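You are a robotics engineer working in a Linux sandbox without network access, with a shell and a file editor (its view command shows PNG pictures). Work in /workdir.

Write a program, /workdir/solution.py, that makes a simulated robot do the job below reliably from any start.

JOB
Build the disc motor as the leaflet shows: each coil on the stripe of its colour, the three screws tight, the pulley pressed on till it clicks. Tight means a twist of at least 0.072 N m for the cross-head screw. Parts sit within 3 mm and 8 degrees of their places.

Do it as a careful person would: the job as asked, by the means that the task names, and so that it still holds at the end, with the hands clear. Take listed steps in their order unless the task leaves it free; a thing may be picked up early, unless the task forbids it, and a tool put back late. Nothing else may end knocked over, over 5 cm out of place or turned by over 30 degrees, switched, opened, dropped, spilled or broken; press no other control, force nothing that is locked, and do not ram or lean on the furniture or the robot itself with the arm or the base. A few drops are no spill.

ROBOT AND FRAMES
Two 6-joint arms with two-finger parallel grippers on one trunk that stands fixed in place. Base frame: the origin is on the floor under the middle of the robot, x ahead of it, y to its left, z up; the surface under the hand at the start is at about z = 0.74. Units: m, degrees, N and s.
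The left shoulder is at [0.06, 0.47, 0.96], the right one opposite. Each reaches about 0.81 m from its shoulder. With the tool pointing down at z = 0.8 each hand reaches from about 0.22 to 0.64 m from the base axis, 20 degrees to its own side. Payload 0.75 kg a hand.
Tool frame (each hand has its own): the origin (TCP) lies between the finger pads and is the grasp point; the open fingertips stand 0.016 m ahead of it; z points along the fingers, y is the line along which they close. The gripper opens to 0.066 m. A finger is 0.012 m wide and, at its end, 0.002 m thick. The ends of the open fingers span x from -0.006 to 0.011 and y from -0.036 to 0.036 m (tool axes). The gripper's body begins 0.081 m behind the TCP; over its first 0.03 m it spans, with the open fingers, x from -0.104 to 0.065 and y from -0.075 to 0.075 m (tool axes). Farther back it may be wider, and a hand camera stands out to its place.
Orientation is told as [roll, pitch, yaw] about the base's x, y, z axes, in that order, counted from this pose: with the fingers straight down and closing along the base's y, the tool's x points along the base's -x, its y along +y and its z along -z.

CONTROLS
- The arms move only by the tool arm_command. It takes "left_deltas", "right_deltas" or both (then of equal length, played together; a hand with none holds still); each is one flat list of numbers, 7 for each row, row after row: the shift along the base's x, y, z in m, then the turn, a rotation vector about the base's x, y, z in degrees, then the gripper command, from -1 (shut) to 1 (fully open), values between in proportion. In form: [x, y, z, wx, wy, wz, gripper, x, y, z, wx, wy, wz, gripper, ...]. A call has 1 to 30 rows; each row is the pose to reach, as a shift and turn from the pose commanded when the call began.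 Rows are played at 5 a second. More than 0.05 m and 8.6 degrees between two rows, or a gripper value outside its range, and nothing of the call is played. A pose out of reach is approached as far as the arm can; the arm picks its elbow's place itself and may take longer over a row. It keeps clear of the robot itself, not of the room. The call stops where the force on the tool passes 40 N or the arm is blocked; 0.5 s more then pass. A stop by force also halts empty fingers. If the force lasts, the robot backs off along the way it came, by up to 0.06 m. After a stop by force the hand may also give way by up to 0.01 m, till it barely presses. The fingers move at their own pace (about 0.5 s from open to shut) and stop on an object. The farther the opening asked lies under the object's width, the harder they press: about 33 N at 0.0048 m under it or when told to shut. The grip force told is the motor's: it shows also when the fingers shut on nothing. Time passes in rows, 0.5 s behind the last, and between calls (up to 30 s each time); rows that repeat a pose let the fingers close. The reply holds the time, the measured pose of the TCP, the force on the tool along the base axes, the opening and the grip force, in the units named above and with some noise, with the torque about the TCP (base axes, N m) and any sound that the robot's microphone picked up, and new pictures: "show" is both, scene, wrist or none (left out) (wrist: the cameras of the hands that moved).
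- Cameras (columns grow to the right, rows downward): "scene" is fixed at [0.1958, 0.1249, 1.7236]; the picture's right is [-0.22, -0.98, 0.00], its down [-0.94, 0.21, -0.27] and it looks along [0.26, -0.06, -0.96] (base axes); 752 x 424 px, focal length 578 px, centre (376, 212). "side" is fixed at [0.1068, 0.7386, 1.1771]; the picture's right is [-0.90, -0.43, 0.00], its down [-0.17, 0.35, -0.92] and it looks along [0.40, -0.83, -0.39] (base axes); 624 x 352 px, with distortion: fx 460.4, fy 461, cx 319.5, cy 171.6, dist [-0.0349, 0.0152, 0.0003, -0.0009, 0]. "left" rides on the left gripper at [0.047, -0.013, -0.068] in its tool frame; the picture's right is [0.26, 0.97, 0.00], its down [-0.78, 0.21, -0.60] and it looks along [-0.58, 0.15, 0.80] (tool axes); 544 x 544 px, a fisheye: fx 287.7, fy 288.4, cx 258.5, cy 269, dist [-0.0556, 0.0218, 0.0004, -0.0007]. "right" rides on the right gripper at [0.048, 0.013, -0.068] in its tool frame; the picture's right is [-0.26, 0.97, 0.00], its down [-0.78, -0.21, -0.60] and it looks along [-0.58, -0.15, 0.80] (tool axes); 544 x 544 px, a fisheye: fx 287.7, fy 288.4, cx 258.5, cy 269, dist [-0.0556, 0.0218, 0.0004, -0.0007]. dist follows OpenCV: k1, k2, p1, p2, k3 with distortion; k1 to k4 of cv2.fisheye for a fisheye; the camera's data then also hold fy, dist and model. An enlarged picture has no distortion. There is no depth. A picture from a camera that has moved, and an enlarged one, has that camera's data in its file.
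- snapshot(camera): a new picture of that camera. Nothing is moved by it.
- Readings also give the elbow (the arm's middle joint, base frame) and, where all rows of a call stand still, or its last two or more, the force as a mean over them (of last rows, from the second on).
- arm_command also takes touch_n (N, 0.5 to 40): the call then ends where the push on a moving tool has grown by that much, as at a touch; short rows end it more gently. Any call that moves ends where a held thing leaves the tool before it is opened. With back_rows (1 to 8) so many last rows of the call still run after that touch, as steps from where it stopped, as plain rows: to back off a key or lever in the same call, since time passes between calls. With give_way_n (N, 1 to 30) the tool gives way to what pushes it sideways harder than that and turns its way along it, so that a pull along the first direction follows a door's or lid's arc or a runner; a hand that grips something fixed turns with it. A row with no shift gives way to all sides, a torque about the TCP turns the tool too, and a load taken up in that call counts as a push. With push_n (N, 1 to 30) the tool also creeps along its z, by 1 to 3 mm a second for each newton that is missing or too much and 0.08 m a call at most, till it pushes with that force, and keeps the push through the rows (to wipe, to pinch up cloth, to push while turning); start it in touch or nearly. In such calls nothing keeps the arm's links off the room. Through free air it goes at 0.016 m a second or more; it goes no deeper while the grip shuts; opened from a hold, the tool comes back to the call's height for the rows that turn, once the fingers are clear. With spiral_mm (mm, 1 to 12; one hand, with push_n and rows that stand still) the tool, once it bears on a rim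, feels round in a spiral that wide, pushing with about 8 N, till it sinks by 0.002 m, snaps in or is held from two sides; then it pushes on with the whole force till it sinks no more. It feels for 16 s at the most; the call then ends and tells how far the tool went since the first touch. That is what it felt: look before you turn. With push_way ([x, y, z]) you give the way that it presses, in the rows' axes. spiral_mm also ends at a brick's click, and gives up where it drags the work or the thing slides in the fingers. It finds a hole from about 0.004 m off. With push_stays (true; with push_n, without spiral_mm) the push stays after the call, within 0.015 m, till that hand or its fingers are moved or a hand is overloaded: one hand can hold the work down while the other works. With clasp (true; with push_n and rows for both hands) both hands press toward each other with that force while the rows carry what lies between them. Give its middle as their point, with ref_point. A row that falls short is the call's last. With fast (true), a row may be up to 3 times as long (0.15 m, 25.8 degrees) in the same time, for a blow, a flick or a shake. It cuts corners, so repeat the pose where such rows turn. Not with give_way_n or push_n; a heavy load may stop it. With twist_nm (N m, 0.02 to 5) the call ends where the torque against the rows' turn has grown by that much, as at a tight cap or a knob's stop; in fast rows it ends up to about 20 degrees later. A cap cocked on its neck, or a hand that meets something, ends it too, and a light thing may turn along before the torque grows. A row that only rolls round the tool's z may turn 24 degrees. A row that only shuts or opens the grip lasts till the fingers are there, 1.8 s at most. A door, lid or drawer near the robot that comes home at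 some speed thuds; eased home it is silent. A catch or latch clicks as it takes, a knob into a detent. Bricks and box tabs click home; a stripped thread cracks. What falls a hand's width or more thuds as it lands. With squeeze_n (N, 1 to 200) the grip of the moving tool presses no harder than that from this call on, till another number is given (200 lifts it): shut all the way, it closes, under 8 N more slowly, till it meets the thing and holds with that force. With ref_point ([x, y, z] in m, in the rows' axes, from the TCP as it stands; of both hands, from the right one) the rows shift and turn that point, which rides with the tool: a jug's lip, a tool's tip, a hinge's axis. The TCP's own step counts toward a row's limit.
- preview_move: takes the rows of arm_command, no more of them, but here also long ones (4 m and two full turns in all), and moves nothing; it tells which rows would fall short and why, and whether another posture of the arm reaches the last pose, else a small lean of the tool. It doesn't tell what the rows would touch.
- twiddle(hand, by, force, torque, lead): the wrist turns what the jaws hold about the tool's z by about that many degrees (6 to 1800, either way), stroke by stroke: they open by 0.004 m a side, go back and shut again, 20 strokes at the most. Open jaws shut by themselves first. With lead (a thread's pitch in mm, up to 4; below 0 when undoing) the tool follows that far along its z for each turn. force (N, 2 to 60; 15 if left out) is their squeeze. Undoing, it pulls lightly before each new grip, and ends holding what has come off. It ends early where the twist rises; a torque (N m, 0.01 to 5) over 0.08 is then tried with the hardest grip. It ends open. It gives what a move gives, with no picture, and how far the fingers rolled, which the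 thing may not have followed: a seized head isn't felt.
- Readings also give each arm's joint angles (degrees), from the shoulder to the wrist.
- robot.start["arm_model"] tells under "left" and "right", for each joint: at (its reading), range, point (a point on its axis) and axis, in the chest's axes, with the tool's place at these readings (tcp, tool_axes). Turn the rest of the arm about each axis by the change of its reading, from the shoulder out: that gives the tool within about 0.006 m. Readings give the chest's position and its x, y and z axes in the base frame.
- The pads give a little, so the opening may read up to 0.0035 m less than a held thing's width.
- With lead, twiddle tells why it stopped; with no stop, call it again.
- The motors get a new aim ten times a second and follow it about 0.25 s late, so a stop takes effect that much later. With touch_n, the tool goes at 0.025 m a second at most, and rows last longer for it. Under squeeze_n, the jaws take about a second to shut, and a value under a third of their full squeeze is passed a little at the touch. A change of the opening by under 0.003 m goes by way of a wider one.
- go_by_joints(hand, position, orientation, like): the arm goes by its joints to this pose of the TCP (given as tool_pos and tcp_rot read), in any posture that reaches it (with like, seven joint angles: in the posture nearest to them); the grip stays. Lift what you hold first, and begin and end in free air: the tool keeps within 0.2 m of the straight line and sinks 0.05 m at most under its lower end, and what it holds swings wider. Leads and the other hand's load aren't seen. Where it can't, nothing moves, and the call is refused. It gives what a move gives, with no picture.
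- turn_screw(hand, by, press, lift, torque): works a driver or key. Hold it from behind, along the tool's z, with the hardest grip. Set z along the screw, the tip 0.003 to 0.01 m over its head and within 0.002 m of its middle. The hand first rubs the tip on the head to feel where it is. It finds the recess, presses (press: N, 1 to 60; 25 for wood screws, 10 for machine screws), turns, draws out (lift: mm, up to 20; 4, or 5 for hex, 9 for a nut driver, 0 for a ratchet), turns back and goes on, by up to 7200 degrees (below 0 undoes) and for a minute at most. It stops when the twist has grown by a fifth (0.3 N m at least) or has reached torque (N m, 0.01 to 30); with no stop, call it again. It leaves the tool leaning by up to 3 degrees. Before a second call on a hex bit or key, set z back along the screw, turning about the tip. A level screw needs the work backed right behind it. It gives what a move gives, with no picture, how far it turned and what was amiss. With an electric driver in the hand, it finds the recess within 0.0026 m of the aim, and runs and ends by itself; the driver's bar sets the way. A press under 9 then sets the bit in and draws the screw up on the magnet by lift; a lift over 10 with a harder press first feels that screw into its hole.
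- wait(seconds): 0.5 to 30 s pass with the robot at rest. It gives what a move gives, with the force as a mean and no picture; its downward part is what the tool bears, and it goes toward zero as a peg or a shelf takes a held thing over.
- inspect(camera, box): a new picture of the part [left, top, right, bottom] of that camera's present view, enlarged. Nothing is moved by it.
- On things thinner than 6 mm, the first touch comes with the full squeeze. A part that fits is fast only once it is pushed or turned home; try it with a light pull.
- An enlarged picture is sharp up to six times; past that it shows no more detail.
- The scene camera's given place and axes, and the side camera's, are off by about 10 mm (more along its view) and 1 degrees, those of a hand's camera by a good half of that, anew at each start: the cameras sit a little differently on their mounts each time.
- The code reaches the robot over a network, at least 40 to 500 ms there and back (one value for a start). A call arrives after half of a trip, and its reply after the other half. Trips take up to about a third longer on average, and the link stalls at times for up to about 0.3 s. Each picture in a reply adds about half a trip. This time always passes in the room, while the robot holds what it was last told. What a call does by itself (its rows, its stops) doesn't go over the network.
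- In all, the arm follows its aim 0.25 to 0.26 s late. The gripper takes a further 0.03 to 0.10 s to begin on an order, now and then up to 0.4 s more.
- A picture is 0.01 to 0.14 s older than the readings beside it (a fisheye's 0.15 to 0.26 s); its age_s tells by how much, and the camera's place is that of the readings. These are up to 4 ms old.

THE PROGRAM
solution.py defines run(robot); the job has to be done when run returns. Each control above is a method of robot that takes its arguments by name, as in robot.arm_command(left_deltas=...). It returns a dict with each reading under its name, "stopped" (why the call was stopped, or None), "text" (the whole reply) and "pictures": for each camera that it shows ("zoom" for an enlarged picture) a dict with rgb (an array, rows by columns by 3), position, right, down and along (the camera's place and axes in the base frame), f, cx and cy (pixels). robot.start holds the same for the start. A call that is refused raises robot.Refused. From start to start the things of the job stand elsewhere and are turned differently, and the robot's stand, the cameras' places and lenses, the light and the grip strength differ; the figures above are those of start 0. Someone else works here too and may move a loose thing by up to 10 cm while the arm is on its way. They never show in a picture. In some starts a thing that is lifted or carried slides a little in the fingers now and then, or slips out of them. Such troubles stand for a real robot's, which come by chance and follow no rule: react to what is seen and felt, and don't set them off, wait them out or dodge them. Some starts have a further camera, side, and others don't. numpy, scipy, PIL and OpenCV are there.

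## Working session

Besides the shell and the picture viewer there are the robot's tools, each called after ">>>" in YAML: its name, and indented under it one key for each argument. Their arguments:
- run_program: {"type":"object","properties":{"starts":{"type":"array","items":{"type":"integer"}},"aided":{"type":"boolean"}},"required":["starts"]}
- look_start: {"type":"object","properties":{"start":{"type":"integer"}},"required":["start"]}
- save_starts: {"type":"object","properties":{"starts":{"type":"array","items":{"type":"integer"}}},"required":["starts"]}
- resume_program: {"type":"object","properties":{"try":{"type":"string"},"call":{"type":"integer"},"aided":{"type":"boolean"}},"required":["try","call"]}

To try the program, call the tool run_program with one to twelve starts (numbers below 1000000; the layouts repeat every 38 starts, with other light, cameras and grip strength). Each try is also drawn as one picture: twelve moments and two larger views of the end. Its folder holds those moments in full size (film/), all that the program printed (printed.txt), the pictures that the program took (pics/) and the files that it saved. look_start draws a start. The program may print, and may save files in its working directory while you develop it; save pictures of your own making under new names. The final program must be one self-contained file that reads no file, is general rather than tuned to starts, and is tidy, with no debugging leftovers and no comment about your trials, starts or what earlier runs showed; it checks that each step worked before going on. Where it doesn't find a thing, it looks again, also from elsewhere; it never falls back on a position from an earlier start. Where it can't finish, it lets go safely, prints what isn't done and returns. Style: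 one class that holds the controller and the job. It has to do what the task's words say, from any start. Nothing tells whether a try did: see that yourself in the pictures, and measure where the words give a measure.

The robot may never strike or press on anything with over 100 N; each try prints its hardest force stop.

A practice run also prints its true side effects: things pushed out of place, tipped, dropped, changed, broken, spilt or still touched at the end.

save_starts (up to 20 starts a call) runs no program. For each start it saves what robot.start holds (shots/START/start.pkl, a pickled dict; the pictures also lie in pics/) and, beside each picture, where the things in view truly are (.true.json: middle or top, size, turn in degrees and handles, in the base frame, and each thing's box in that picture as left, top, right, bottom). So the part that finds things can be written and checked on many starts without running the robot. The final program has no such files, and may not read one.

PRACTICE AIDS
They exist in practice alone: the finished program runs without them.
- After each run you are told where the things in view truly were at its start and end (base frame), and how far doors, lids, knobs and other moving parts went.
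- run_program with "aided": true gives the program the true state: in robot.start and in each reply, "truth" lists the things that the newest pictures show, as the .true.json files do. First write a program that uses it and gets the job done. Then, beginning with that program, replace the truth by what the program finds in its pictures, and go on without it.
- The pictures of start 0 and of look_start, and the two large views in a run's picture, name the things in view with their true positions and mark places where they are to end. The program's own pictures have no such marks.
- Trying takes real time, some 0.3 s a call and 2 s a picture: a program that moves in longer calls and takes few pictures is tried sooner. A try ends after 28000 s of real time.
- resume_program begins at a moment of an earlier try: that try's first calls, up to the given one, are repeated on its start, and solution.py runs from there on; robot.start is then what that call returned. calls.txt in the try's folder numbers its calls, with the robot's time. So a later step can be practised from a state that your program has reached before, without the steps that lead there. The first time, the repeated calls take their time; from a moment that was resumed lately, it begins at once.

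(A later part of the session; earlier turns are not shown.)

```bash
cd /workdir && cat src/m_motion.py src/n_look.py src/o_plan.py
```

```text
# ---------------------------------------------------------------------------------------------------- the robot


class Setback(Exception):
    pass


class MotorBuilder:
    """Moves the two arms, keeps track of the kit and does the job."""

    def __init__(self, robot):
        self.robot = robot
        self.arms = [make_arm(hand, robot.start) for hand in ("right", "left")]
        self.base = None
        self.stripes = (ANY,) * 6
        self.things = []
        self.fixed = np.zeros((0, 3))
        self.views = []

    # ------------------------------------------------------------------------------------------------ moving

    def call(self, name, **arguments):
        reply = getattr(self.robot, name)(**arguments)
        for arm in self.arms if "right_tool_pos" in reply else ():
            arm.read, arm.gap = read_pose(reply, arm.hand), reply[arm.hand + "_finger_gap"] * 1000
        return reply

    def send(self, arm, aims, openings, **options):
        """Plays rows to these commanded poses, in as many calls as that takes."""
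        rows, last = [], arm.aim
        for aim, opening in zip(aims, openings):
            d = offset(aim, last)
            n = int(max(np.linalg.norm(d[:3]) / 47, np.degrees(np.linalg.norm(d[3:])) / 8.3)) + 1
            rows += [(nudge(last, d * k / n), opening) for k in range(1, n + 1)]
            last = aim
        while True:
            deltas = []
            while rows and len(deltas) < 30 and np.linalg.norm(offset(rows[0][0], arm.aim)[3:]) < 2.9:
                last, opening = rows.pop(0)
                d = offset(last, arm.aim)
                deltas.append([*d[:3] / 1000, *np.degrees(d[3:]), np.clip(2 * opening / OPEN - 1, -1, 1)])
            reply = self.call("arm_command", **{arm.hand + "_deltas": np.ravel(deltas).tolist()}, **options)
            arm.aim, arm.opening = last, opening
            if reply["stopped"]:
                self.take_over(arm)
            if reply["stopped"] or not rows:
                return reply

    def take_over(self, arm):
        """Gives the arm a commanded pose that is known, which that at the start or after a stop is not."""
        arm.aim = aim_for(arm, joints(arm, arm.read))
        self.call("go_by_joints", hand=arm.hand, position=(arm.aim[:3, 3] / 1000).tolist(),
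                  orientation=Rotation.from_matrix(arm.aim[:3, :3] @ FINGERS_DOWN).as_euler("xyz", degrees=True).tolist())

    def play(self, arm, path, opening=None, free=True, urge=1.0, **options):
        """Goes through these joint readings, each joint aimed ahead by its friction, and then lets the joints rest so
        that they don't creep on. In free air it learns the sag."""
        start = anchor = joints(arm, arm.read)
        way, aims = np.zeros(6), []
        for q in path:
            moves = abs(q - anchor) > 2e-4
            way, anchor = np.where(moves, np.sign(q - anchor), way), np.where(moves, q, anchor)
            aims.append(aim_for(arm, q, way * urge))
        aims += [aims[-1], aim_for(arm, path[-1])]
        reply = self.send(arm, aims, [arm.opening if opening is None else opening] * len(aims), **options)
        if free and not reply["stopped"]:
            behind = np.clip(path[-1] - joints(arm, arm.read), -0.008, 0.008) * (abs(path[-1] - start) > 0.012)
            arm.sag = np.clip(0.9 * arm.sag + 0.25 * behind, -0.008, 0.008)
        return reply

    def eased(self, arm, path, pace):
        """Rows along a fine path of joint readings: at most pace mm each, and shorter at both ends."""
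        path = np.array(path)
        tools = [frames(arm, q)[0] for q in path]
        steps = np.array([offset(b, a) for a, b in zip(tools, tools[1:])])
        run = np.r_[0, np.cumsum(np.maximum(np.linalg.norm(steps[:, :3], axis=1), 300 * np.linalg.norm(steps[:, 3:], axis=1)))]
        marks = [0.0]
        while marks[-1] < run[-1] or len(marks) < 2:
            left = run[-1] - marks[-1]
            marks.append(marks[-1] + min(pace, pace / 3 + marks[-1], 0.6 * left + pace / 12, left))
        return list(np.array([np.interp(marks[1:], run, column) for column in path.T]).T)

    def line(self, arm, goal, start=None):
        start = tool_of(arm) if start is None else start
        return [joints_for(arm, nudge(start, offset(goal, start) * k / 8)) for k in range(9)]

    def glide(self, arm, goal, pace=12, **options):
        """Moves the tool along a straight line."""
        return self.play(arm, self.eased(arm, self.line(arm, goal), pace), **options)

    def rates(self, arm, point):
        """How a point of the tool's frame shifts with each of the three big joints."""
        tool, points, axes = frames(arm, joints(arm, arm.read))
        return footing(arm, arm.errors)[:3, :3] @ np.cross(axes, apply(tool, point) - points).T[:, :3]

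    def step(self, arm, turned, **options):
        """Turns the three big joints by so much from where they read."""
        return self.play(arm, [joints(arm, arm.read) + np.r_[turned, 0, 0, 0]], **options)

    def settle(self, arm, point, target, aside, heights, tries=6):
        """Brings a point of the tool's frame to within aside of the arc that the shoulder would take it along to the
        target, between two heights over it. A joint that sticks is urged harder."""
        urge = np.ones(6)
        for k in range(tries + 1):
            rates, now, before = self.rates(arm, point), apply(tool_of(arm), point), joints(arm, arm.read)[:3]
            turned = np.linalg.solve(rates, target - now)
            slide = rates[:2] - np.outer(rates[:2, 1], rates[2]) / rates[2, 1]
            misses, height = np.linalg.norm(slide, axis=0) * abs(turned), now[2] + rates[2, 2] * turned[2] - target[2]
            good = np.linalg.norm(misses) < aside * (1 + 0.08 * k) and heights[0] < now[2] - target[2] < heights[1]
            if good or k == tries:
                return good
            turned[1] = 0 if heights[0] < height < heights[1] else turned[1] + np.mean(heights) / rates[2, 1]
            turned[::2] *= misses[::2] > aside / 2
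            self.step(arm, turned, urge=urge)
            share = (joints(arm, arm.read)[:3] - before) * turned / np.maximum(turned ** 2, 1e-12)
            self.note('     settle', rates @ turned, misses, share, urge[:3])
            urge[:3] = np.where((turned != 0) & (share < 0.35), urge[:3] + (0.9, 0.15, 0.3), 1)

    def dip(self, arm, point, target, **options):
        """Lowers a point of the tool's frame to the target's height by the shoulder alone."""
        drop = target[2] - apply(tool_of(arm), point)[2]
        self.step(arm, [0, drop / self.rates(arm, point)[2, 1], 0], free=False, **options)
        return apply(tool_of(arm), point) - target

    def grip(self, arm, *openings, **options):
        """Takes the fingers through these openings, with the arm at rest."""
        return self.send(arm, [arm.aim] * len(openings), openings, **options)

    def obstacles(self, without=()):
        loose = [apply(t.at, t.kind.dots) for t in self.things if t.at is not None and not any(t is w for w in without)]
        return np.concatenate([self.fixed] + loose)

    def room(self, arm, tool, obstacles, gap=None):
        """The least clearance of the hand, with what it holds, at a pose."""
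        load = hull(apply(arm.hold, arm.held.kind.hull.corners)) if arm.held else None
        return min(clearance(self.base, obstacles, tool, arm.gap if gap is None else gap, load))

    def lifted(self, arm, tool, height):
        """The joint readings for a tool raised to a height, and drawn in or out as far as the arm needs for that."""
        tool = shifted(tool, UP * max(0.0, height - tool[2, 3]))
        inward = unit((arm.shoulder - tool[:3, 3]) * (1, 1, 0))
        options = [joints_for(arm, shifted(tool, inward * d)) for d in (0, 8, 16, 25, 40, 60, -20, -40)]
        return next((q for q in options if freedom(q) > 0), options[0])

    def travel(self, arm, goal, opening=None):
        """Goes to a pose in free air, over whatever stands between."""
        start, obstacles = tool_of(arm), self.obstacles([arm.held])
        gap = arm.gap if opening is None else max(arm.gap, opening)
        ends, best = (joints(arm, arm.read), joints_for(arm, goal)), None
        for height in (0, 810, 840, 870, 900, 940, 990):
            corners = [ends[0], self.lifted(arm, start, height), self.lifted(arm, goal, height), ends[1]]
            legs = [np.linspace(a, b, 2 + int(np.abs(b - a).max() / 0.035)) for a, b in zip(corners, corners[1:])]
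            least = min(self.room(arm, true_tool(arm, q), obstacles, gap) for q in legs[1]) if self.base is not None else 99
            if best is None or least > best[0] + 1:
                best = least, np.concatenate(legs)
            if least > 14:
                break
        reply = self.play(arm, self.eased(arm, best[1], 38), opening)
        if reply["stopped"]:
            raise Setback("the %s arm was stopped on its way: %s" % (arm.hand, reply["stopped"]))

    def park(self, arm):
        """Takes an arm out of the other's way."""
        side = np.sign(arm.shoulder[1])
        goal = pose(tool_axes(0, 0), (400, side * 490, 980))
        if span(tool_of(arm)[:3, 3], goal[:3, 3]) > 50:
            self.travel(arm, goal)

    def take_turn(self, arm):
        self.park(next(other for other in self.arms if other is not arm))

    # ------------------------------------------------------------------------------------------------ looking

    def look(self, arm, point=None, radius=None):
        """A picture from the hand's camera; with a point, one enlarged to that radius around it."""
        if point is None:
            picture = self.call("snapshot", camera=arm.hand)["pictures"][arm.hand]
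        else:
            whole = make_view(self.robot.start["pictures"][arm.hand], 1)
            whole.at = tool_of(arm) @ true_camera(arm)
            half = int(np.clip(whole.focal[0] * radius / np.linalg.norm(point - whole.at[:3, 3]), 46, 170))
            u, v = np.clip(project(whole, point), half, whole.size - half).astype(int).tolist()
            picture = self.call("inspect", camera=arm.hand, box=[u - half, v - half, u + half, v + half])["pictures"]["zoom"]
        view = make_view(picture, arm.white)
        read = shifted(arm.read, view.told[:3, 3] - apply(arm.read, arm.camera[:3, 3]))
        view.arm, view.q, view.gap, view.lens = arm, joints(arm, read), arm.gap, inv(read @ arm.camera) @ view.told
        return register(arm, view)

    def viewpoint(self, arm, point, distance, taste):
        """A pose from which the hand's camera has a point in plain sight, the best by taste(tool, joints)."""
        sight = true_camera(arm)[:3, 3] + unit((-0.22, -0.004 * arm.camera[1, 3], 1)) * distance
        options = []
        for aside, tilt, spin in product((0, -35, 35), range(-10, 70, 10), range(-150, 180, 30)):
            rot = tool_axes(heading(point - arm.shoulder) + aside, tilt, spin)
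            tool = pose(rot, point - rot @ sight)
            q = joints_for(arm, tool)
            if freedom(q) > 2:
                options.append((strain(q) / 2 + taste(tool, q), tool))
        obstacles = self.obstacles([arm.held])
        for _, tool in sorted(options, key=lambda option: option[0]):
            if self.room(arm, tool, obstacles, OPEN) > 18:
                return tool
        return None

    def sight_fingers(self, arm, view):
        found = fit(finger_shape(view.gap), view.tool, [view_with(view, screens=np.zeros((0, 3, 3)))], firmness(8, 1),
                    (3, 1.5, 0.8) if any(s.q is None for s in arm.sightings) else (12, 7, 4, 2, 0.8), 300)
        if found.score > 0.45:
            arm.sightings.append(sighting(view, found, np.eye(4), firmness(0.3, 0.4)))
        return found

    def sight_base(self, arm, view, guess=None):
        """Fits the base and its board in a view, and learns the arm's errors from that."""
        shape, firm = base_shape(self.stripes), firmness(15, 4)
        found = fit(shape, self.base if guess is None else guess, [view], firm, (18, 9, 4, 2), 300)
        if found.score < 0.55 and span(view.at[:3, 3], self.base[:3, 3]) < 260:
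            other = find_base(view)
            near = span(other.at[:3, 3], self.base[:3, 3]) < 60 and angle(other.at[:3, 0], self.base[:3, 0]) < 15
            found = other if near and other.score > found.score else found
        arm.sightings = [s for s in arm.sightings if s.q is not view.q]
        self.note('base', arm.hand, found.score, found.count, offset(found.at, self.base) * DEG)
        if found.score > 0.45 and found.count > 120:
            found = fit(joined(shape, board_shape()), found.at, [view], firm, (4, 1.5), 900)
            arm.sightings.append(sighting(view, found, self.base, firmness(0.3, 0.15), view.q))
        calibrate(arm)

    def find_board(self):
        for x, y, tilt in ((330, 170, 5), (400, 260, 10), (300, 130, 15)):
            views = []
            for arm in self.arms:
                self.travel(arm, pose(tool_axes(0, tilt), (x, y * np.sign(arm.shoulder[1]), 1010)), OPEN)
            for arm in self.arms:
                view = self.look(arm)
                arm.white = view.white = rough_white(view)
                self.sight_fingers(arm, view)
                calibrate(arm)
                views.append(register(arm, view))
            finds = [find_base(view) for view in views]
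            best = max(finds, key=lambda found: found.score * min(1, found.count / 250))
            if best.score > 0.4:
                self.base = spun(heading(best.at[:3, 0]), (*best.at[:2, 3], BOARD))
                self.fixed = apply(self.base, dots(joined(base_shape(), fixtures_shape()), 3))
                for view, found in zip(views, finds):
                    near = found.score > 0.4 and span(found.at[:3, 3], best.at[:3, 3]) < 60
                    self.sight_base(view.arm, view, found.at if near else None)
                return views
        raise Setback("the motor's base is nowhere to be seen")

    def survey(self):
        """Calibrates both arms on the base, and takes pictures of all that lies on and around the board."""
        for arm in self.arms:
            self.take_over(arm)
        self.views = self.find_board()
        for arm in self.arms[::-1]:
            self.take_turn(arm)
            side = np.sign(arm.shoulder[1])
            stops = [((0, 0), 210, -100), ((0, 0), 210, 20), ((0, 0), 210, 110), ((110, 90), 270, None), ((-120, 90), 270, None),
                     ((-120, 280), 270, None), ((110, 280), 270, None)]
            for k, ((x, y), distance, spin) in enumerate(stops):
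                def taste(tool, q):
                    steep = angle(tool[:3, 2], -UP) / 25
                    return steep ** 2 + (angle(tool[:3, 0], -X) / 40 if spin is None else (np.degrees(q[5]) - spin) / 25) ** 2
                tool = self.viewpoint(arm, self.base[:3, 3] + (x, side * y, 0), distance, taste)
                if tool is not None:
                    self.travel(arm, tool, (30, 10, OPEN)[min(k, 2)])
                    view = self.look(arm)
                    if k < 3:
                        self.sight_fingers(arm, view)
                    self.sight_base(arm, view)
                    self.views.append(view)
            own = [register(arm, view) for view in self.views if view.arm is arm]
            arm.white = board_white(own, self.base)
            for view in own:
                self.sight_base(arm, register(arm, view))
        for view in self.views:
            register(view.arm, view)


    # ------------------------------------------------------------------------------------------------ planning

    def effort(self, arm, tool):
        if tool[2, 2] > -0.3:
            return math.inf
        q = joints_for(arm, tool)
        return strain(q) + (angle(tool[:3, 2], -UP) / 30) ** 2 if freedom(q) > 3 else math.inf

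    def crowding(self, tool, gap, obstacles):
        """What it costs that the hand comes near to things at a pose and on its way there."""
        near = clearance(self.base, obstacles, tool, gap)
        if near[0] > -0.5 and near[1] > 2:
            near = np.minimum(near, clearance(self.base, obstacles, tool @ pose(None, -UP * 15), gap))
        if near[0] <= -0.5 or near[1] <= 2:
            return math.inf
        return (max(0, 3.5 - near[0]) / 1.5) ** 2 + (max(0, 12 - near[1]) / 4) ** 2

    def seatings(self, slots):
        """Gives the ways in which an arm can take a part, held so, to one of these slots."""
        def endings(arm, hold):
            ends = [Record(slot=slot, seat=self.base @ slot.seat @ spun(way)) for slot in slots for way in turns(slot.kind)]
            for end in ends:
                end.tool = shifted(end.seat, UP * end.slot.until) @ inv(hold)
                end.cost = self.effort(arm, end.tool)
            return ends
        return endings

    def reach(self, arm, point, tilt):
        rot = tool_axes(heading(point - arm.shoulder), tilt)
        return self.effort(arm, pose(rot, point - rot @ TIP))

    def free_spots(self, thing, slots):
        """Places with room to set a thing down, each with the arm that is best to take it on from there, and at what cost."""
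        obstacles, seat = self.obstacles([thing]), apply(self.base, slots[0].seat[:3, 3] + UP * thing.kind.top)
        points = apply(self.base, grid_of(np.arange(-145, 100, 20), np.arange(-380, 400, 20), 0)).reshape(-1, 3)
        points[:, 2] = ground(self.base, points)
        room = cKDTree(obstacles[:, :2]).query(points[:, :2])[0] - thing.kind.radius
        free = (room > 14) & (abs(off_board(self.base, points)) > thing.kind.radius + 8)
        seated = [(arm, tilt, self.reach(arm, seat, tilt)) for arm in self.arms for tilt in (5, 15, 25, 35)]
        spots = []
        for point, spare in zip(points[free], room[free]):
            cost, k = min((self.reach(arm, point + UP * 15, tilt) / 2 + cost, k) for k, (arm, tilt, cost) in enumerate(seated))
            spots.append(Record(point=point, arm=seated[k][0], cost=cost + (max(0, 40 - spare) / 15) ** 2))
        return [spot for spot in spots if spot.cost < 30 and (thing.at is None or span(spot.point, thing.at[:3, 3]) > 30)]

    def stagings(self, thing, slots):
        """Gives the ways in which an arm can set a part, held so, down where and how it is better to take: upright, or
        lying with its top towards the arm that goes on with it."""
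        kind, spots, tables = thing.kind, self.free_spots(thing, slots), {}
        rots = np.array([tool_axes(way, tilt) for way in range(0, 360, 15) for tilt in range(-50, 55, 5)])
        for arm in self.arms:
            tables[arm.hand] = chosen = []
            for spot in sorted(spots, key=lambda spot: spot.cost + min(self.reach(arm, spot.point + UP * 15, t) for t in (10, 30))):
                if len(chosen) < 5 and all(span(spot.point, other.point) > 50 for other, _ in chosen):
                    chosen.append((spot, np.array([self.effort(arm, pose(rot, spot.point + UP * 25)) for rot in rots])))

        def endings(arm, hold):
            axes, ends = rots @ hold[:3, 2], []
            tilts = np.degrees(np.arccos(np.clip(abs(axes[:, 2]) if kind.flips else axes[:, 2], -1, 1)))
            for spot, efforts in tables[arm.hand]:
                towards = axes @ unit((spot.arm.shoulder - spot.point) * (1, 1, 0))
                lying = 11 + 6 * (1 - (abs(towards) if kind.flips else towards)) + ((tilts - 90) / 12) ** 2
                outlook = np.where(tilts <= kind.rights, (tilts / 24) ** 2, np.where(kind.lies & (abs(tilts - 90) < 20), lying, np.inf))
                costs = spot.cost + efforts / 2 + outlook
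                for k in np.argsort(costs)[:6]:
                    seat = resting(self.base, kind, rots[k] @ hold[:3, :3], spot.point)
                    ends.append(Record(slot=None, seat=seat, tool=shifted(seat, UP) @ inv(hold), cost=costs[k]))
            return ends
        return endings

    def ending(self, ends, gap, obstacles):
        return cheapest(ends, lambda end: self.crowding(end.tool, gap + 5, obstacles), 14)

    def plan(self, thing, endings, pitches):
        """The best way to take a thing up and bring it to one of the endings, if there is any."""
        kind, obstacles, options = thing.kind, self.obstacles([thing]), []
        for arm, grip, pitch in product(self.arms, kind.grips, range(-pitches, pitches + 1, 5)):
            tools = [thing.at @ spun(way) @ holding(grip, pitch) for way in turns(kind)]
            takes = [Record(cost=effort / 2 + (14 - play) / 8, tool=tool, opening=grip.width + play)
                     for tool, effort in ((tool, self.effort(arm, tool)) for tool in tools) if effort < 40 for play in (14, 8)]
            if takes:
                ends = endings(arm, right_way_up(kind, inv(holding(grip, pitch)), -UP))
                least = min(take.cost for take in takes) + min([end.cost for end in ends] + [math.inf])
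                options.append(Record(cost=least + min(abs(pitch) / 40, 1.6) ** 2 + grip.cost, least=least, arm=arm, grip=grip,
                                      takes=takes, ends=ends, endings=endings))

        def extra(option):
            option.take = cheapest(option.takes, lambda take: self.crowding(take.tool, take.opening, obstacles), 14)
            if option.take.cost == math.inf:
                return math.inf
            option.end = self.ending(option.ends, option.grip.width, obstacles)
            return option.take.cost + option.end.cost - option.least
        return cheapest(options, extra, 150)

    def best_plan(self, thing, slots):
        """Straight to its slot where that is easy, else by way of a free spot."""
        direct = self.plan(thing, self.seatings(slots), thing.kind.pitches)
        if direct.cost < 9 + 6 * thing.relays:
            return direct
        relay = self.plan(thing, self.stagings(thing, slots), 120 if thing.kind.lies else thing.kind.pitches)
        relay.cost += 3 + 20 * (thing.kind.rights < 10)
        return direct if direct.cost <= relay.cost else relay
```

```bash
cd /workdir && cat src/p_take.py src/q_put.py dev.py xh.py lib.py sh.py ed.py v/t9.py
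```

```text
    # ------------------------------------------------------------------------------------------------ taking

    def measure(self, thing, views, searches=(4, 2, 1)):
        """Fits a thing near the pose in which it is believed to be, and stands it upright where it nearly is."""
        shape = thing.kind.shape
        found = fit(shape, thing.at, views, firmness(4, 6), searches, 300)
        if angle(found.at[:3, 2], UP) < 5:
            upright = pose(swing(found.at[:3, 2], UP) @ found.at[:3, :3], found.at[:3, 3])
            again = fit(shape, upright, views, firmness(2, (0.3, 0.3, 10)), searches[-1:], 300, shifted(upright, UP * (thing.at[2, 3] - upright[2, 3])))
            if again.score > found.score - 0.04:
                return again
        return found

    def take(self, thing, plan):
        """Picks a thing up as planned; false if it isn't where it was, or doesn't come along."""
        arm, kind = plan.arm, thing.kind
        back = pose(None, -UP * (plan.grip.depth + kind.top - plan.grip.at[2, 3] + 22))
        self.take_turn(arm)
        self.travel(arm, plan.tool @ back, OPEN)
        view = self.look(arm, thing.at[:3, 3], kind.radius + 16)
        found = self.measure(thing, [view])
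        self.note('take', kind.name, arm.hand, found.score, found.count, offset(found.at, thing.at) * DEG)
        if found.score < 0.35:
            return False
        tool = lined_up(kind, found.at, thing.at) @ inv(thing.at) @ plan.tool
        thing.at, point = found.at, TIP - UP * plan.grip.depth
        self.glide(arm, shifted(tool, UP * 0.5), opening=plan.opening)
        self.settle(arm, point, apply(tool, point), 1.0, (-1.6, 1.2))
        self.note(' at grip', (apply(tool_of(arm), point) - apply(tool, point)), offset(tool_of(arm), tool)[3:] * 57.3)
        self.grip(arm, plan.grip.width + 3, 0)
        arm.held, arm.hold = thing, inv(tool_of(arm)) @ thing.at
        arm.hold[:3, 3] -= Y * apply(arm.hold, plan.grip.at[:3, 3] * (kind is PLATE, 0, 1))[1] * (kind is not PLATE)
        arm.width = arm.gap
        self.glide(arm, shifted(tool_of(arm), UP * 30))
        self.note(' gap', arm.width, arm.gap, plan.grip.width)
        if abs(arm.gap - plan.grip.width + 1) > 3.5:
            arm.held = None
            return False
        return True

    # ------------------------------------------------------------------------------------------------ fitting

    def covered(self, view, without=None):
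        """The view with the parts that are already in, and the one in the hand, among what hides things in it."""
        arm = view.arm
        faces = [apply(t.at, t.kind.shape.faces) for t in self.things if t.done and t is not without]
        if arm.held and arm.held is not without:
            faces.append(apply(view.tool @ arm.hold, arm.held.kind.shape.faces))
        return view_with(view, screens=np.concatenate([view.screens] + faces))

    def sight_hold(self, arm):
        """Measures how the hand holds its part."""
        kind = arm.held.kind
        view = self.look(arm, apply(tool_of(arm), arm.hold[:3, 3]), kind.radius + 6)
        pivot = pose(None, TIP - UP * 3)
        guesses = [view.tool @ pivot @ pose(turn(Y, pitch), UP * slid) @ inv(pivot) @ arm.hold
                   for pitch, slid in ((0, 0), (4, 1.5), (-4, 1.5), (4, -1.5), (-4, -1.5), (12, 0), (-12, 0))]
        found = best_fit(kind.shape, guesses, [view], firmness((2, 0.7, 2), (2, 4, 2), view.tool[:3, :3]), (3, 1.6, 0.9), 400)
        self.note(' hold', found.score, found.count, offset(inv(view.tool) @ found.at, arm.hold) * DEG)
        if found.score > 0.3:
            arm.hold = inv(view.tool) @ found.at
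        return found

    def sight_work(self, arm):
        """Where the base is, as this hand sees it from where it stands."""
        view = self.covered(self.look(arm))
        found = fit(joined(base_shape(self.stripes), fixtures_shape()), self.base, [view], firmness(3, 0.7), (5, 2.5, 1.2), 900)
        self.note(' work', found.score, found.count, offset(found.at, self.base) * DEG)
        return found.at

    def enter(self, arm, seat, entry):
        """One try at getting the held part into the mouth of its seat, which lies entry higher."""
        point = apply(arm.hold, UP * arm.held.kind.foot)
        mouth = apply(seat, UP * (arm.held.kind.foot + entry))
        goal = shifted(seat, UP * (entry + 4)) @ inv(arm.hold)
        if angle(goal[:3, 2], tool_of(arm)[:3, 2]) > 1.2 or angle(goal[:3, 0], tool_of(arm)[:3, 0]) > 1.5 or np.linalg.norm(
                goal[:3, 3] - tool_of(arm)[:3, 3]) > 6:
            self.glide(arm, goal)
        ok = self.settle(arm, point, mouth - UP * 0.5, 0.55, (2, 7))
        self.note(' over', ok, apply(tool_of(arm), point) - mouth, offset(tool_of(arm), goal)[3:] * 57.3)
        depth = min(entry - 1, 2.5)
        for more in (1.5, 4):
            miss = self.dip(arm, point, mouth - UP * (depth + more)) - UP * (depth + more)
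            self.note('   dip', miss, np.array(self.reply[arm.hand + '_wrist_force']))
            if miss[2] < -depth:
                return True
        self.glide(arm, shifted(tool_of(arm), UP * 7))
        return False

    def lower(self, arm, seat, until):
        """Takes the held part down till it is so high over its seat or goes no further; gives its height then."""
        point, foot = apply(arm.hold, UP * arm.held.kind.foot), apply(seat, UP * arm.held.kind.foot)
        height = aim = apply(tool_of(arm), point)[2] - foot[2]
        while height > until and height - aim < 5:
            aim = max(min(aim, height) - 4, aim - 6)
            turned = np.linalg.solve(self.rates(arm, point), foot + UP * max(aim, height - 4) - apply(tool_of(arm), point))
            self.step(arm, turned + (0, min(0, aim - height + 4) / self.rates(arm, point)[2, 1], 0), free=False)
            height = apply(tool_of(arm), point)[2] - foot[2]
            self.note('   low', float(aim), apply(tool_of(arm), point) - foot, np.array(self.reply[arm.hand + '_wrist_force']))
        return height

    def insert(self, arm, plan, entry, until=2.0, host=None):
        thing = arm.held
        kind, local = thing.kind, inv(self.base) @ plan.seat
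        seat = lined_up(kind, plan.seat, plan.put @ arm.hold)
        self.travel(arm, shifted(seat, UP * (entry + 14)) @ inv(arm.hold))
        for attempt in range(6):
            self.sight_hold(arm)
            seat = lined_up(kind, (host or self.sight_work)(arm) @ local, tool_of(arm) @ arm.hold)
            if self.enter(arm, seat, entry):
                break
        self.lower(arm, seat, until)
        self.grip(arm, arm.gap + 3.5, arm.gap + 7)
        arm.held = None
        self.glide(arm, tool_of(arm) @ pose(None, -UP * 35))
        self.grip(arm, OPEN)
        thing.at, thing.done = seat, True
        view = self.look(arm, seat[:3, 3], kind.radius + 16)
        found = fit(kind.shape, seat, [self.covered(view, thing)], firmness(3, 5), (4, 2, 1), 300)
        thing.at = found.at
        self.note(' after', found.score, found.count, offset(found.at, seat) * DEG)


import pickle, time, traceback, sys, copy
np.set_printoptions(precision=2, suppress=True, linewidth=170)
DEG = np.array([1, 1, 1, 57.296, 57.296, 57.296])


class Dev(MotorBuilder):
    def __init__(self, robot):
        self.n, self.notes, self.shots, self.calls, self.t = 0, open('notes.txt', 'w'), [], [], 0
        self.pic0 = {k: v for k, v in robot.start.get('pictures', {}).items()}
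        if RESUME:
            self.robot = robot
            vars(self).update(pickle.load(open(RESUME, 'rb')))
            robot.start['pictures'] = pickle.load(open(RESUME.rsplit('/', 1)[0] + '/pic0.pkl', 'rb'))
            self.pic0 = robot.start['pictures']; self.shots = []; self.calls = []
            for a in self.arms:
                if hasattr(a, 'way'): a.sag = np.zeros(6); del a.way
            for t in self.things: t.kind = next(k for k in [*COILS.values(), BEARING, SLEEVE, PULLEY, SCREW, ROTOR, PLATE] if k.name == t.kind.name)
        else:
            MotorBuilder.__init__(self, robot)
        pickle.dump(self.pic0, open('pic0.pkl', 'wb'))

    def note(self, *a):
        print('%d t%.0f' % (self.n, self.t), *[round(x, 2) if isinstance(x, float) else x for x in a], file=self.notes, flush=True)

    def call(self, name, **k):
        r = MotorBuilder.call(self, name, **k)
        self.n += 1; self.t = r.get('time_s', self.t); self.reply = {a: b for a, b in r.items() if a != 'pictures'}
        self.calls.append((self.n, name, k, self.reply, [a.aim for a in self.arms]))
        if r.get('stopped') or 'sound' in r or 'heard' in r.get('text', ''):
            self.note('STOP/SOUND', name, r.get('stopped'), [l for l in r['text'].split('\n') if 'sound' in l or 'heard' in l])
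        return r

    def look(self, arm, *a, **k):
        v = MotorBuilder.look(self, arm, *a, **k)
        v.n = self.n; self.shots.append(v); return v

    def checkpoint(self, tag):
        state = {k: v for k, v in vars(self).items() if k not in ('robot', 'notes', 'shots', 'calls', 'pic0', 'views')}
        state['views'] = []
        pickle.dump(state, open('state_%d.pkl' % self.n, 'wb')); self.note('CHECKPOINT', tag)

    def dump(self):
        shots = [{**{k: x for k, x in vars(v).items() if k not in ('rgb', 'arm')}, 'hand': v.arm.hand} for v in self.shots]
        pickle.dump(dict(shots=shots, calls=self.calls, base=self.base, arms=self.arms, things=self.things, stripes=self.stripes), open('log.pkl', 'wb'))


def run(robot):
    d = Dev(robot); t0, c0 = time.time(), time.process_time()
    try:
        experiment(d)
    except Exception:
        traceback.print_exc()
    d.dump(); print('real %.0f cpu %.0f' % (time.time() - t0, time.process_time() - c0))



def truth_things(d, truth):
    """Dev only: things from the truth, relative to the base."""
    T = truth
    b = [np.array(t['centre']) * 1000 - (41, -190, 0) for t in T if 'plate' in t['name']] + [np.array(t['centre']) * 1000 + (30, 0, 0) for t in T if 'board' in t['name']]
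    b = np.r_[b[0][:2], 749]; out = []
    for t in T:
        kind = next((k for key, k in (('red coil', COILS[RED]), ('yellow coil', COILS[YELLOW]), ('blue coil', COILS[BLUE]), ('bearing', BEARING), ('sleeve', SLEEVE),
                     ('pulley', PULLEY), ('head screw', SCREW), ('rotor', ROTOR), ('plate', PLATE)) if key in t['name']), None)
        if kind is None: continue
        c = np.array(t['centre']) * 1000 - b
        if kind is PLATE: at = spun(0, (25, -190, 14))
        elif kind is ROTOR: at = spun(0, c + (0, 0, -11))
        else: at = spun(t['yaw'], c)
        thing = Record(kind=kind, at=d.base @ at, done=False, tilt=t['tilt'])
        if kind is not PLATE:
            tilts = [(t['tilt'], w) for w in range(0, 360, 30)] if t['tilt'] else [(0, 0)]
            yaws = range(0, 180, 30) if kind.period else (0, 15, 30) if kind is ROTOR else (0,)
            views = sorted([v for v in d.views if in_frame(v, project(v, thing.at[:3, 3]), 20) and unhidden(v.screens, v.at[:3, 3], thing.at[None, :3, 3])[0]], key=lambda v: np.linalg.norm(v.at[:3, 3] - thing.at[:3, 3]))[:3]
            f = best_fit(kind.shape, [pose(turn(polar(1, w), a) @ turn(UP, y), thing.at[:3, 3]) for a, w in tilts for y in yaws], views, firmness(1, 10 if t['tilt'] else (.5, .5, 30)), (5, 4, 3), 100)
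            thing.at = f.at
        out.append(thing); d.note('thing', kind.name, (inv(d.base) @ thing.at)[:3, 3].round(), thing.at[:3, 2], t['tilt'])
    return out
def txt(r): return [l for l in r['text'].split('\n') if not any(k in l for k in ('_tool_pos','_tcp_rot','joint ang','elbow','chest','left_','time_s','finger_'))]
BOSS=placed(lathe([(2.96, 5.51), (2.96, 0), (10.5, 0), (10.5, 5.51), (2.96, 5.51)], PLAIN, 24),spun(0,(0,0,-5.5)))
HEAD=lathe([(0,5.9),(4.68, 5.9), (4.68, 8.3), (4.43, 9.4), (3.79, 10), (3.02, 10), (0, 7)], ANY, 24, quiet=(0, 2,3,6))
def see(d,arm,h):
    view=d.look(arm,d.seat[:3,3],20)
    mouth=shifted(d.seat,UP*5.9)
    b=fit(BOSS,mouth,[view_with(view,screens=np.r_[view.screens,apply(shifted(d.seat,UP*h),SCREW.shape.faces)])],firmness((2,2,.3),.3),(3,1.5,.7),300)
    seat=shifted(b.at,-UP*5.9)
    fs=[fit(HEAD,shifted(seat,UP*z),[view],firmness((.2,.2,1),1),(1,.6),200) for z in np.arange(0,8,1.)]
    f=max(fs,key=lambda f:f.score)
    d.note('screw',b.score,(b.at-mouth)[:3,3],f.score,f.count,(inv(seat)@f.at)[:3,3],np.array([g.score for g in fs])); return f.at
def roll(d,arm,by,opening,hold=0,pace=23.5,**k):
    n=int(abs(by)/pace)+1; z=arm.aim[:3,2]
    rows=[[0,0,0,*(z*by*min(1,i/n)),2*opening/OPEN-1] for i in range(1,n+1+hold)]
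    r=d.call('arm_command',**{arm.hand+'_deltas':np.ravel(rows).tolist()},**k)
    arm.aim=arm.aim@spun(by); arm.opening=opening
    q=joints(arm,arm.read)
    d.note('roll',int(by),'q6',np.degrees(q[5]),'gap',arm.gap,'F',r[arm.hand+'_finger_force'],'tq',float(np.array(r[arm.hand+'_wrist_torque'])@z),'lag',np.degrees(joints(arm,arm.aim)-q)[3:],apply(tool_of(arm),d.point)-d.head,np.array(r[arm.hand+'_wrist_force']),[k for k in r if 'mean' in k])
    if r['stopped']: d.take_over(arm)
    return r
import os
os.environ.setdefault('OMP_NUM_THREADS','1'); os.environ.setdefault('OPENBLAS_NUM_THREADS','1')
import glob,json,pickle,sys,time
_s=''.join(open(_f).read() for _f in sorted(glob.glob('/workdir/src/[a-y]_*.py'))); open('/workdir/v/all.py','w').write(_s); exec(compile(_s,'/workdir/v/all.py','exec'))
np.set_printoptions(precision=2,suppress=True,linewidth=170)
def load(path,white=(100,105,108)):
    path=path[:-4] if path.endswith('.png') else path
    c=json.load(open(path+'.json')); c['rgb']=cv2.imread(path+'.png')[...,::-1]
    v=make_view(c,np.array(white,float)); v.raw=c['rgb']; return v
def draw(v,shape,at,img=None,sc=1,gamma=1):
    if img is None: img=cv2.resize(((getattr(v,'raw',v.rgb)[...,::-1]/255.)**gamma*255).astype('u1'),None,fx=sc,fy=sc,interpolation=cv2.INTER_CUBIC)
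    t=trace(shape,at,v,3,1500)
    if t:
      for p,s in zip(t.pixels,pulls(t,at,1.)[0].max(1)):
        cv2.circle(img,tuple((((p+.5)*sc-.5)*16).astype(int)),10,(0,255,0) if s>0.3 else (255,0,255),-1,cv2.LINE_AA,4)
    return img
def crop(v,shape,at,size=300,half=None,gamma=.7,centre=None):
    p=project(v,apply(at,shape.ends[:,0])); c=(p.max(0)+p.min(0))/2 if centre is None else project(v,centre); h=half or max(20,(p.max(0)-p.min(0)).max()*.7)
    sc=size/2/h; M=np.array([[sc,0,size/2-c[0]*sc],[0,sc,size/2-c[1]*sc]])
    img=cv2.warpAffine(((getattr(v,'raw',v.rgb)[...,::-1]/255.)**gamma*255).astype('u1'),M,(size,size),flags=cv2.INTER_CUBIC)
    t=trace(shape,at,v,3,500)
    if t:
      for q,s in zip(t.pixels,pulls(t,at,1.)[0].max(1)):
        cv2.circle(img,tuple(((M@np.r_[q,1])*16).astype(int)),9,(0,255,0) if s>0.3 else (255,0,255),-1,cv2.LINE_AA,4)
    return img
def tile(ims,cols,path='/workdir/v/a.png',labels=None):
    ims=[i.copy() for i in ims]
    for i,l in zip(ims,labels or []): cv2.putText(i,str(l),(3,14),0,.45,(0,255,255),1,cv2.LINE_AA)
    ims+=[np.zeros_like(ims[0])]*(-len(ims)%cols)
    cv2.imwrite(path,np.vstack([np.hstack(ims[i:i+cols]) for i in range(0,len(ims),cols)]))
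DEG=np.array([1,1,1,57.296,57.296,57.296])
def bundle(build,p,fixed,groups,searches=(8,5,3,3),firm=firmness(20,10),wd=0.3):
    """groups: list of [views, pose]; fits the dimensions p"""
    names=[k for k in p if k not in fixed]; p=dict(p); n=len(names); poses=[g[1] for g in groups]
    for srch in searches:
        s=build(p); poses=[fit(s,a,g[0],firm,(srch,),600,g[1]).at for a,g in zip(poses,groups)]
        D=[(build({**p,k:p[k]+0.01}).ends-s.ends)/0.01 for k in names]
        N=n+6*len(groups); x=np.zeros(N); T=[]
        for i,(g,a) in enumerate(zip(groups,poses)):
            for v in g[0]:
                t=trace(s,a,v,srch,600)
                if not t: continue
                S=slopes(t,a); J=np.zeros((len(S),N)); J[:,n+6*i:n+6*i+6]=S
                for j,d in enumerate(D): J[:,j]=(((d[t.edge,0]*(1-t.share[:,None])+d[t.edge,1]*t.share[:,None])@a[:3,:3].T)*S[:,:3]).sum(1)
                T.append((t,J))
        for sp in np.geomspace(srch/2,0.8,8):
            H=np.zeros((N,N)); H[:n,:n]=np.eye(n)*wd; H[n:,n:]=np.kron(np.eye(len(groups)),firm); g=-H@x
            for t,J in T:
                m=t.found-(J@x)[:,None]; pu=t.strength*np.exp(-.5*(m/sp)**2); to=pu.sum(1); W=J.T/(to+.15)/sp**2
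                H+=W*to@J; g+=W@(pu*m).sum(1)
            x+=np.linalg.solve(H,g)
        for j,k in enumerate(names): p[k]+=x[j]
        poses=[nudge(a,x[n+6*i:n+6*i+6]) for i,a in enumerate(poses)]
    sd=np.sqrt(np.diag(np.linalg.inv(H)))
    print(' '.join(f'{k}={p[k]:.2f}({sd[j]:.2f})' for j,k in enumerate(names)))
    return p,poses

def getrun(run):
    run=sorted(glob.glob('/workdir/runs/'+run+'*'),key=len)[0]; L=Record(**pickle.load(open(run+'/log.pkl','rb'))); L.dir=run
    files=[f for f in sorted(glob.glob(run+'/pics/*.png'),key=lambda f:int(f.split('/')[-1].split('_')[0])) if '/000_' not in f]
    L.views=[]
    for s,f in zip(L.shots,files[len(files)-len(L.shots):]):
        v=Record(**s); v.raw=cv2.imread(f)[...,::-1]; v.rgb=cv2.GaussianBlur(v.raw.astype(np.float32),(0,0),.8); v.file=f
        v.arm=[a for a in L.arms if a.hand==s['hand']][0]; L.views.append(v)
    return L
def truth(start):
    T=[]
    for f in sorted(glob.glob(f'/workdir/shots/{start}/pics/*.true.json')):
        J=json.load(open(f))
        for t in (J if isinstance(J,list) else J.get('things',[])):
            if not any(t['name']==u['name'] and t['centre']==u['centre'] for u in T): T.append(t)
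    return T
def base_of(start):
    T=truth(start)
    for key,d in (('board',(-30,0)),('plate',(41,-190)),('screwdriver',(-115,-239))):
        for t in T:
            if key in t['name']: return np.array([t['centre'][0]*1000-d[0],t['centre'][1]*1000-d[1],749])
def plot(series,size=(330,260),title=''):
    im=np.full((size[1],size[0],3),255,'u1'); A=np.concatenate([np.c_[x,y] for x,y in series]); lo,hi=A.min(0),A.max(0); hi=np.maximum(hi,lo+1e-6)
    f=lambda p:((p-lo)/(hi-lo)*(size[0]-50,-(size[1]-45))+(40,size[1]-20))
    for (x,y),c in zip(series,[(200,0,0),(0,0,200),(0,140,0),(0,140,200),(140,0,140),(0,0,0)]*9):
        P=f(np.c_[x,y]).astype(np.int32); cv2.polylines(im,[P],False,c,1,cv2.LINE_AA); [cv2.circle(im,tuple(map(int,p)),2,c,-1) for p in P]
    for t,p in (('%.2f'%lo[0],(35,size[1]-4)),('%.2f'%hi[0],(size[0]-45,size[1]-4)),('%.2f'%lo[1],(0,size[1]-20)),('%.2f'%hi[1],(0,30)),(title,(60,14))): cv2.putText(im,t,p,0,.4,(0,0,0),1,cv2.LINE_AA)
    return im
KINDS=(('red coil', COILS[RED]), ('yellow coil', COILS[YELLOW]), ('blue coil', COILS[BLUE]), ('bearing', BEARING), ('sleeve', SLEEVE),('pulley', PULLEY), ('head screw', SCREW), ('rotor', ROTOR), ('plate', PLATE))
def true_parts(start):
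    b=base_of(start); out=[]
    for t in truth(start):
        k=next((k for key,k in KINDS if key in t['name']),None)
        if k: out.append(Record(kind=k,c=np.array(t['centre'])*1000-b,yaw=t['yaw'],tilt=t['tilt']))
    return out
SET=(1,5,8,9,13,14,16,19,21,22)
exec(open('/workdir/lib.py').read())
L=getrun(sys.argv[1]); ks=[int(a) for a in sys.argv[4:]] or range(len(L.views)); w=int(sys.argv[3])
V=[v for v in L.views if v.n in ks] if sys.argv[4:] else L.views
tile([cv2.resize(((v.raw[...,::-1]/255.)**.75*255).astype('u1'),(w,w),interpolation=cv2.INTER_AREA) for v in V],int(sys.argv[2]),labels=[v.n for v in V])
def sub(path,old,new):
    path='/workdir/'+path; s=open(path).read(); assert old in s,(path,old); open(path,'w').write(s.replace(old,new))
def between(path,a,b,new):
    path='/workdir/'+path; s=open(path).read(); i=s.index(a); j=s.index(b,i) if b else len(s); open(path,'w').write(s[:i]+new+s[j:])
exec(open('/workdir/lib.py').read())
import copy
MotorBuilder.note=lambda *a:None
L0=getrun('028_start1'); LEAF={}
def world(s):
    d=MotorBuilder.__new__(MotorBuilder); d.arms=copy.deepcopy(L0.arms)
    for a in d.arms: a.errors=a.errors*0
    d.base=spun(0,base_of(s)); d.things=[]; lf=spun(0,(170,0,-9))
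    if s in SET:
        L=getrun('028_start%d'%s); F=pickle.load(open(L.dir+'/found.pkl','rb')); lf=inv(L.base)@F['leaflet']
    for t in true_parts(s):
        k=t.kind; c=t.c.copy()
        out=np.array([(c[0]>100)*1.-(c[0]<-165),(c[1]>280 and -165<c[0]<110)*1.,0]); out=out if out.any() else Y
        rot=turn(np.cross(UP,out),t.tilt)@turn(UP,t.yaw if t.tilt<80 else 90*round(t.yaw/90))
        at=spun(0,(25,-190,14)) if k is PLATE else pose(rot,c-rot@(0,0,11)*(k is ROTOR))
        d.things.append(Record(kind=k,at=d.base@at,done=False,relays=0))
    d.fixed=np.r_[apply(d.base,dots(joined(base_shape(),fixtures_shape()),3)),apply(d.base@lf,dots(leaflet_shape(),7))]
    return d
def show(t,p,t0):
    r=inv(d.base)@t.at
    if p.cost==math.inf: return '%s %s t%d NO PLAN'%(t.kind.name,r[:3,3].round(),angle(r[:3,2],UP))
    h=inv(p.take.tool)@t.at
    return '%s %s t%d: %s cost %.1f (take %.1f tilt %d elb %d; end %.1f tilt %d elb %d) pitch %d w%.0f -> %s t%d %.1fs'%(t.kind.name,r[:3,3].round(),angle(r[:3,2],UP),p.arm.hand[0],p.cost,p.take.cost,angle(p.take.tool[:3,2],-UP),np.degrees(joints_for(p.arm,p.take.tool)[2]),p.end.cost,angle(p.end.tool[:3,2],-UP),np.degrees(joints_for(p.arm,p.end.tool)[2]),angle(h[:3,2],-UP),p.grip.width,p.end.slot.name[4:] if p.end.slot else (inv(d.base)@p.end.seat)[:3,3].round(),angle(p.end.seat[:3,2],UP),time.time()-t0)
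for s in [int(a) for a in sys.argv[2:]]:
    d=world(s); print('=====',s,d.base[:2,3]); relays=0
    for step in leaflet_steps((BLUE,RED,YELLOW)*2):
        for t in [t for t in d.things if not t.done and any(t.kind is sl.kind for sl in step)]:
            for k in range(5):
                slots=[sl for sl in step if sl.kind is t.kind and not sl.done]
                if not slots: break
                t0=time.time(); p=d.best_plan(t,slots)
                if p.cost>float(sys.argv[1]) or not p.end.slot: print(show(t,p,t0))
                if p.cost==math.inf: break
                if p.end.slot: p.end.slot.done=t.done=True; t.at=p.end.seat; break
                at=right_way_up(t.kind,p.end.seat); z=at[:3,2]; to=UP if angle(z,UP)<45 else z*(1,1,0)
                t.at=resting(d.base,t.kind,swing(z,to)@at[:3,:3],at[:3,3]); t.relays+=1
```

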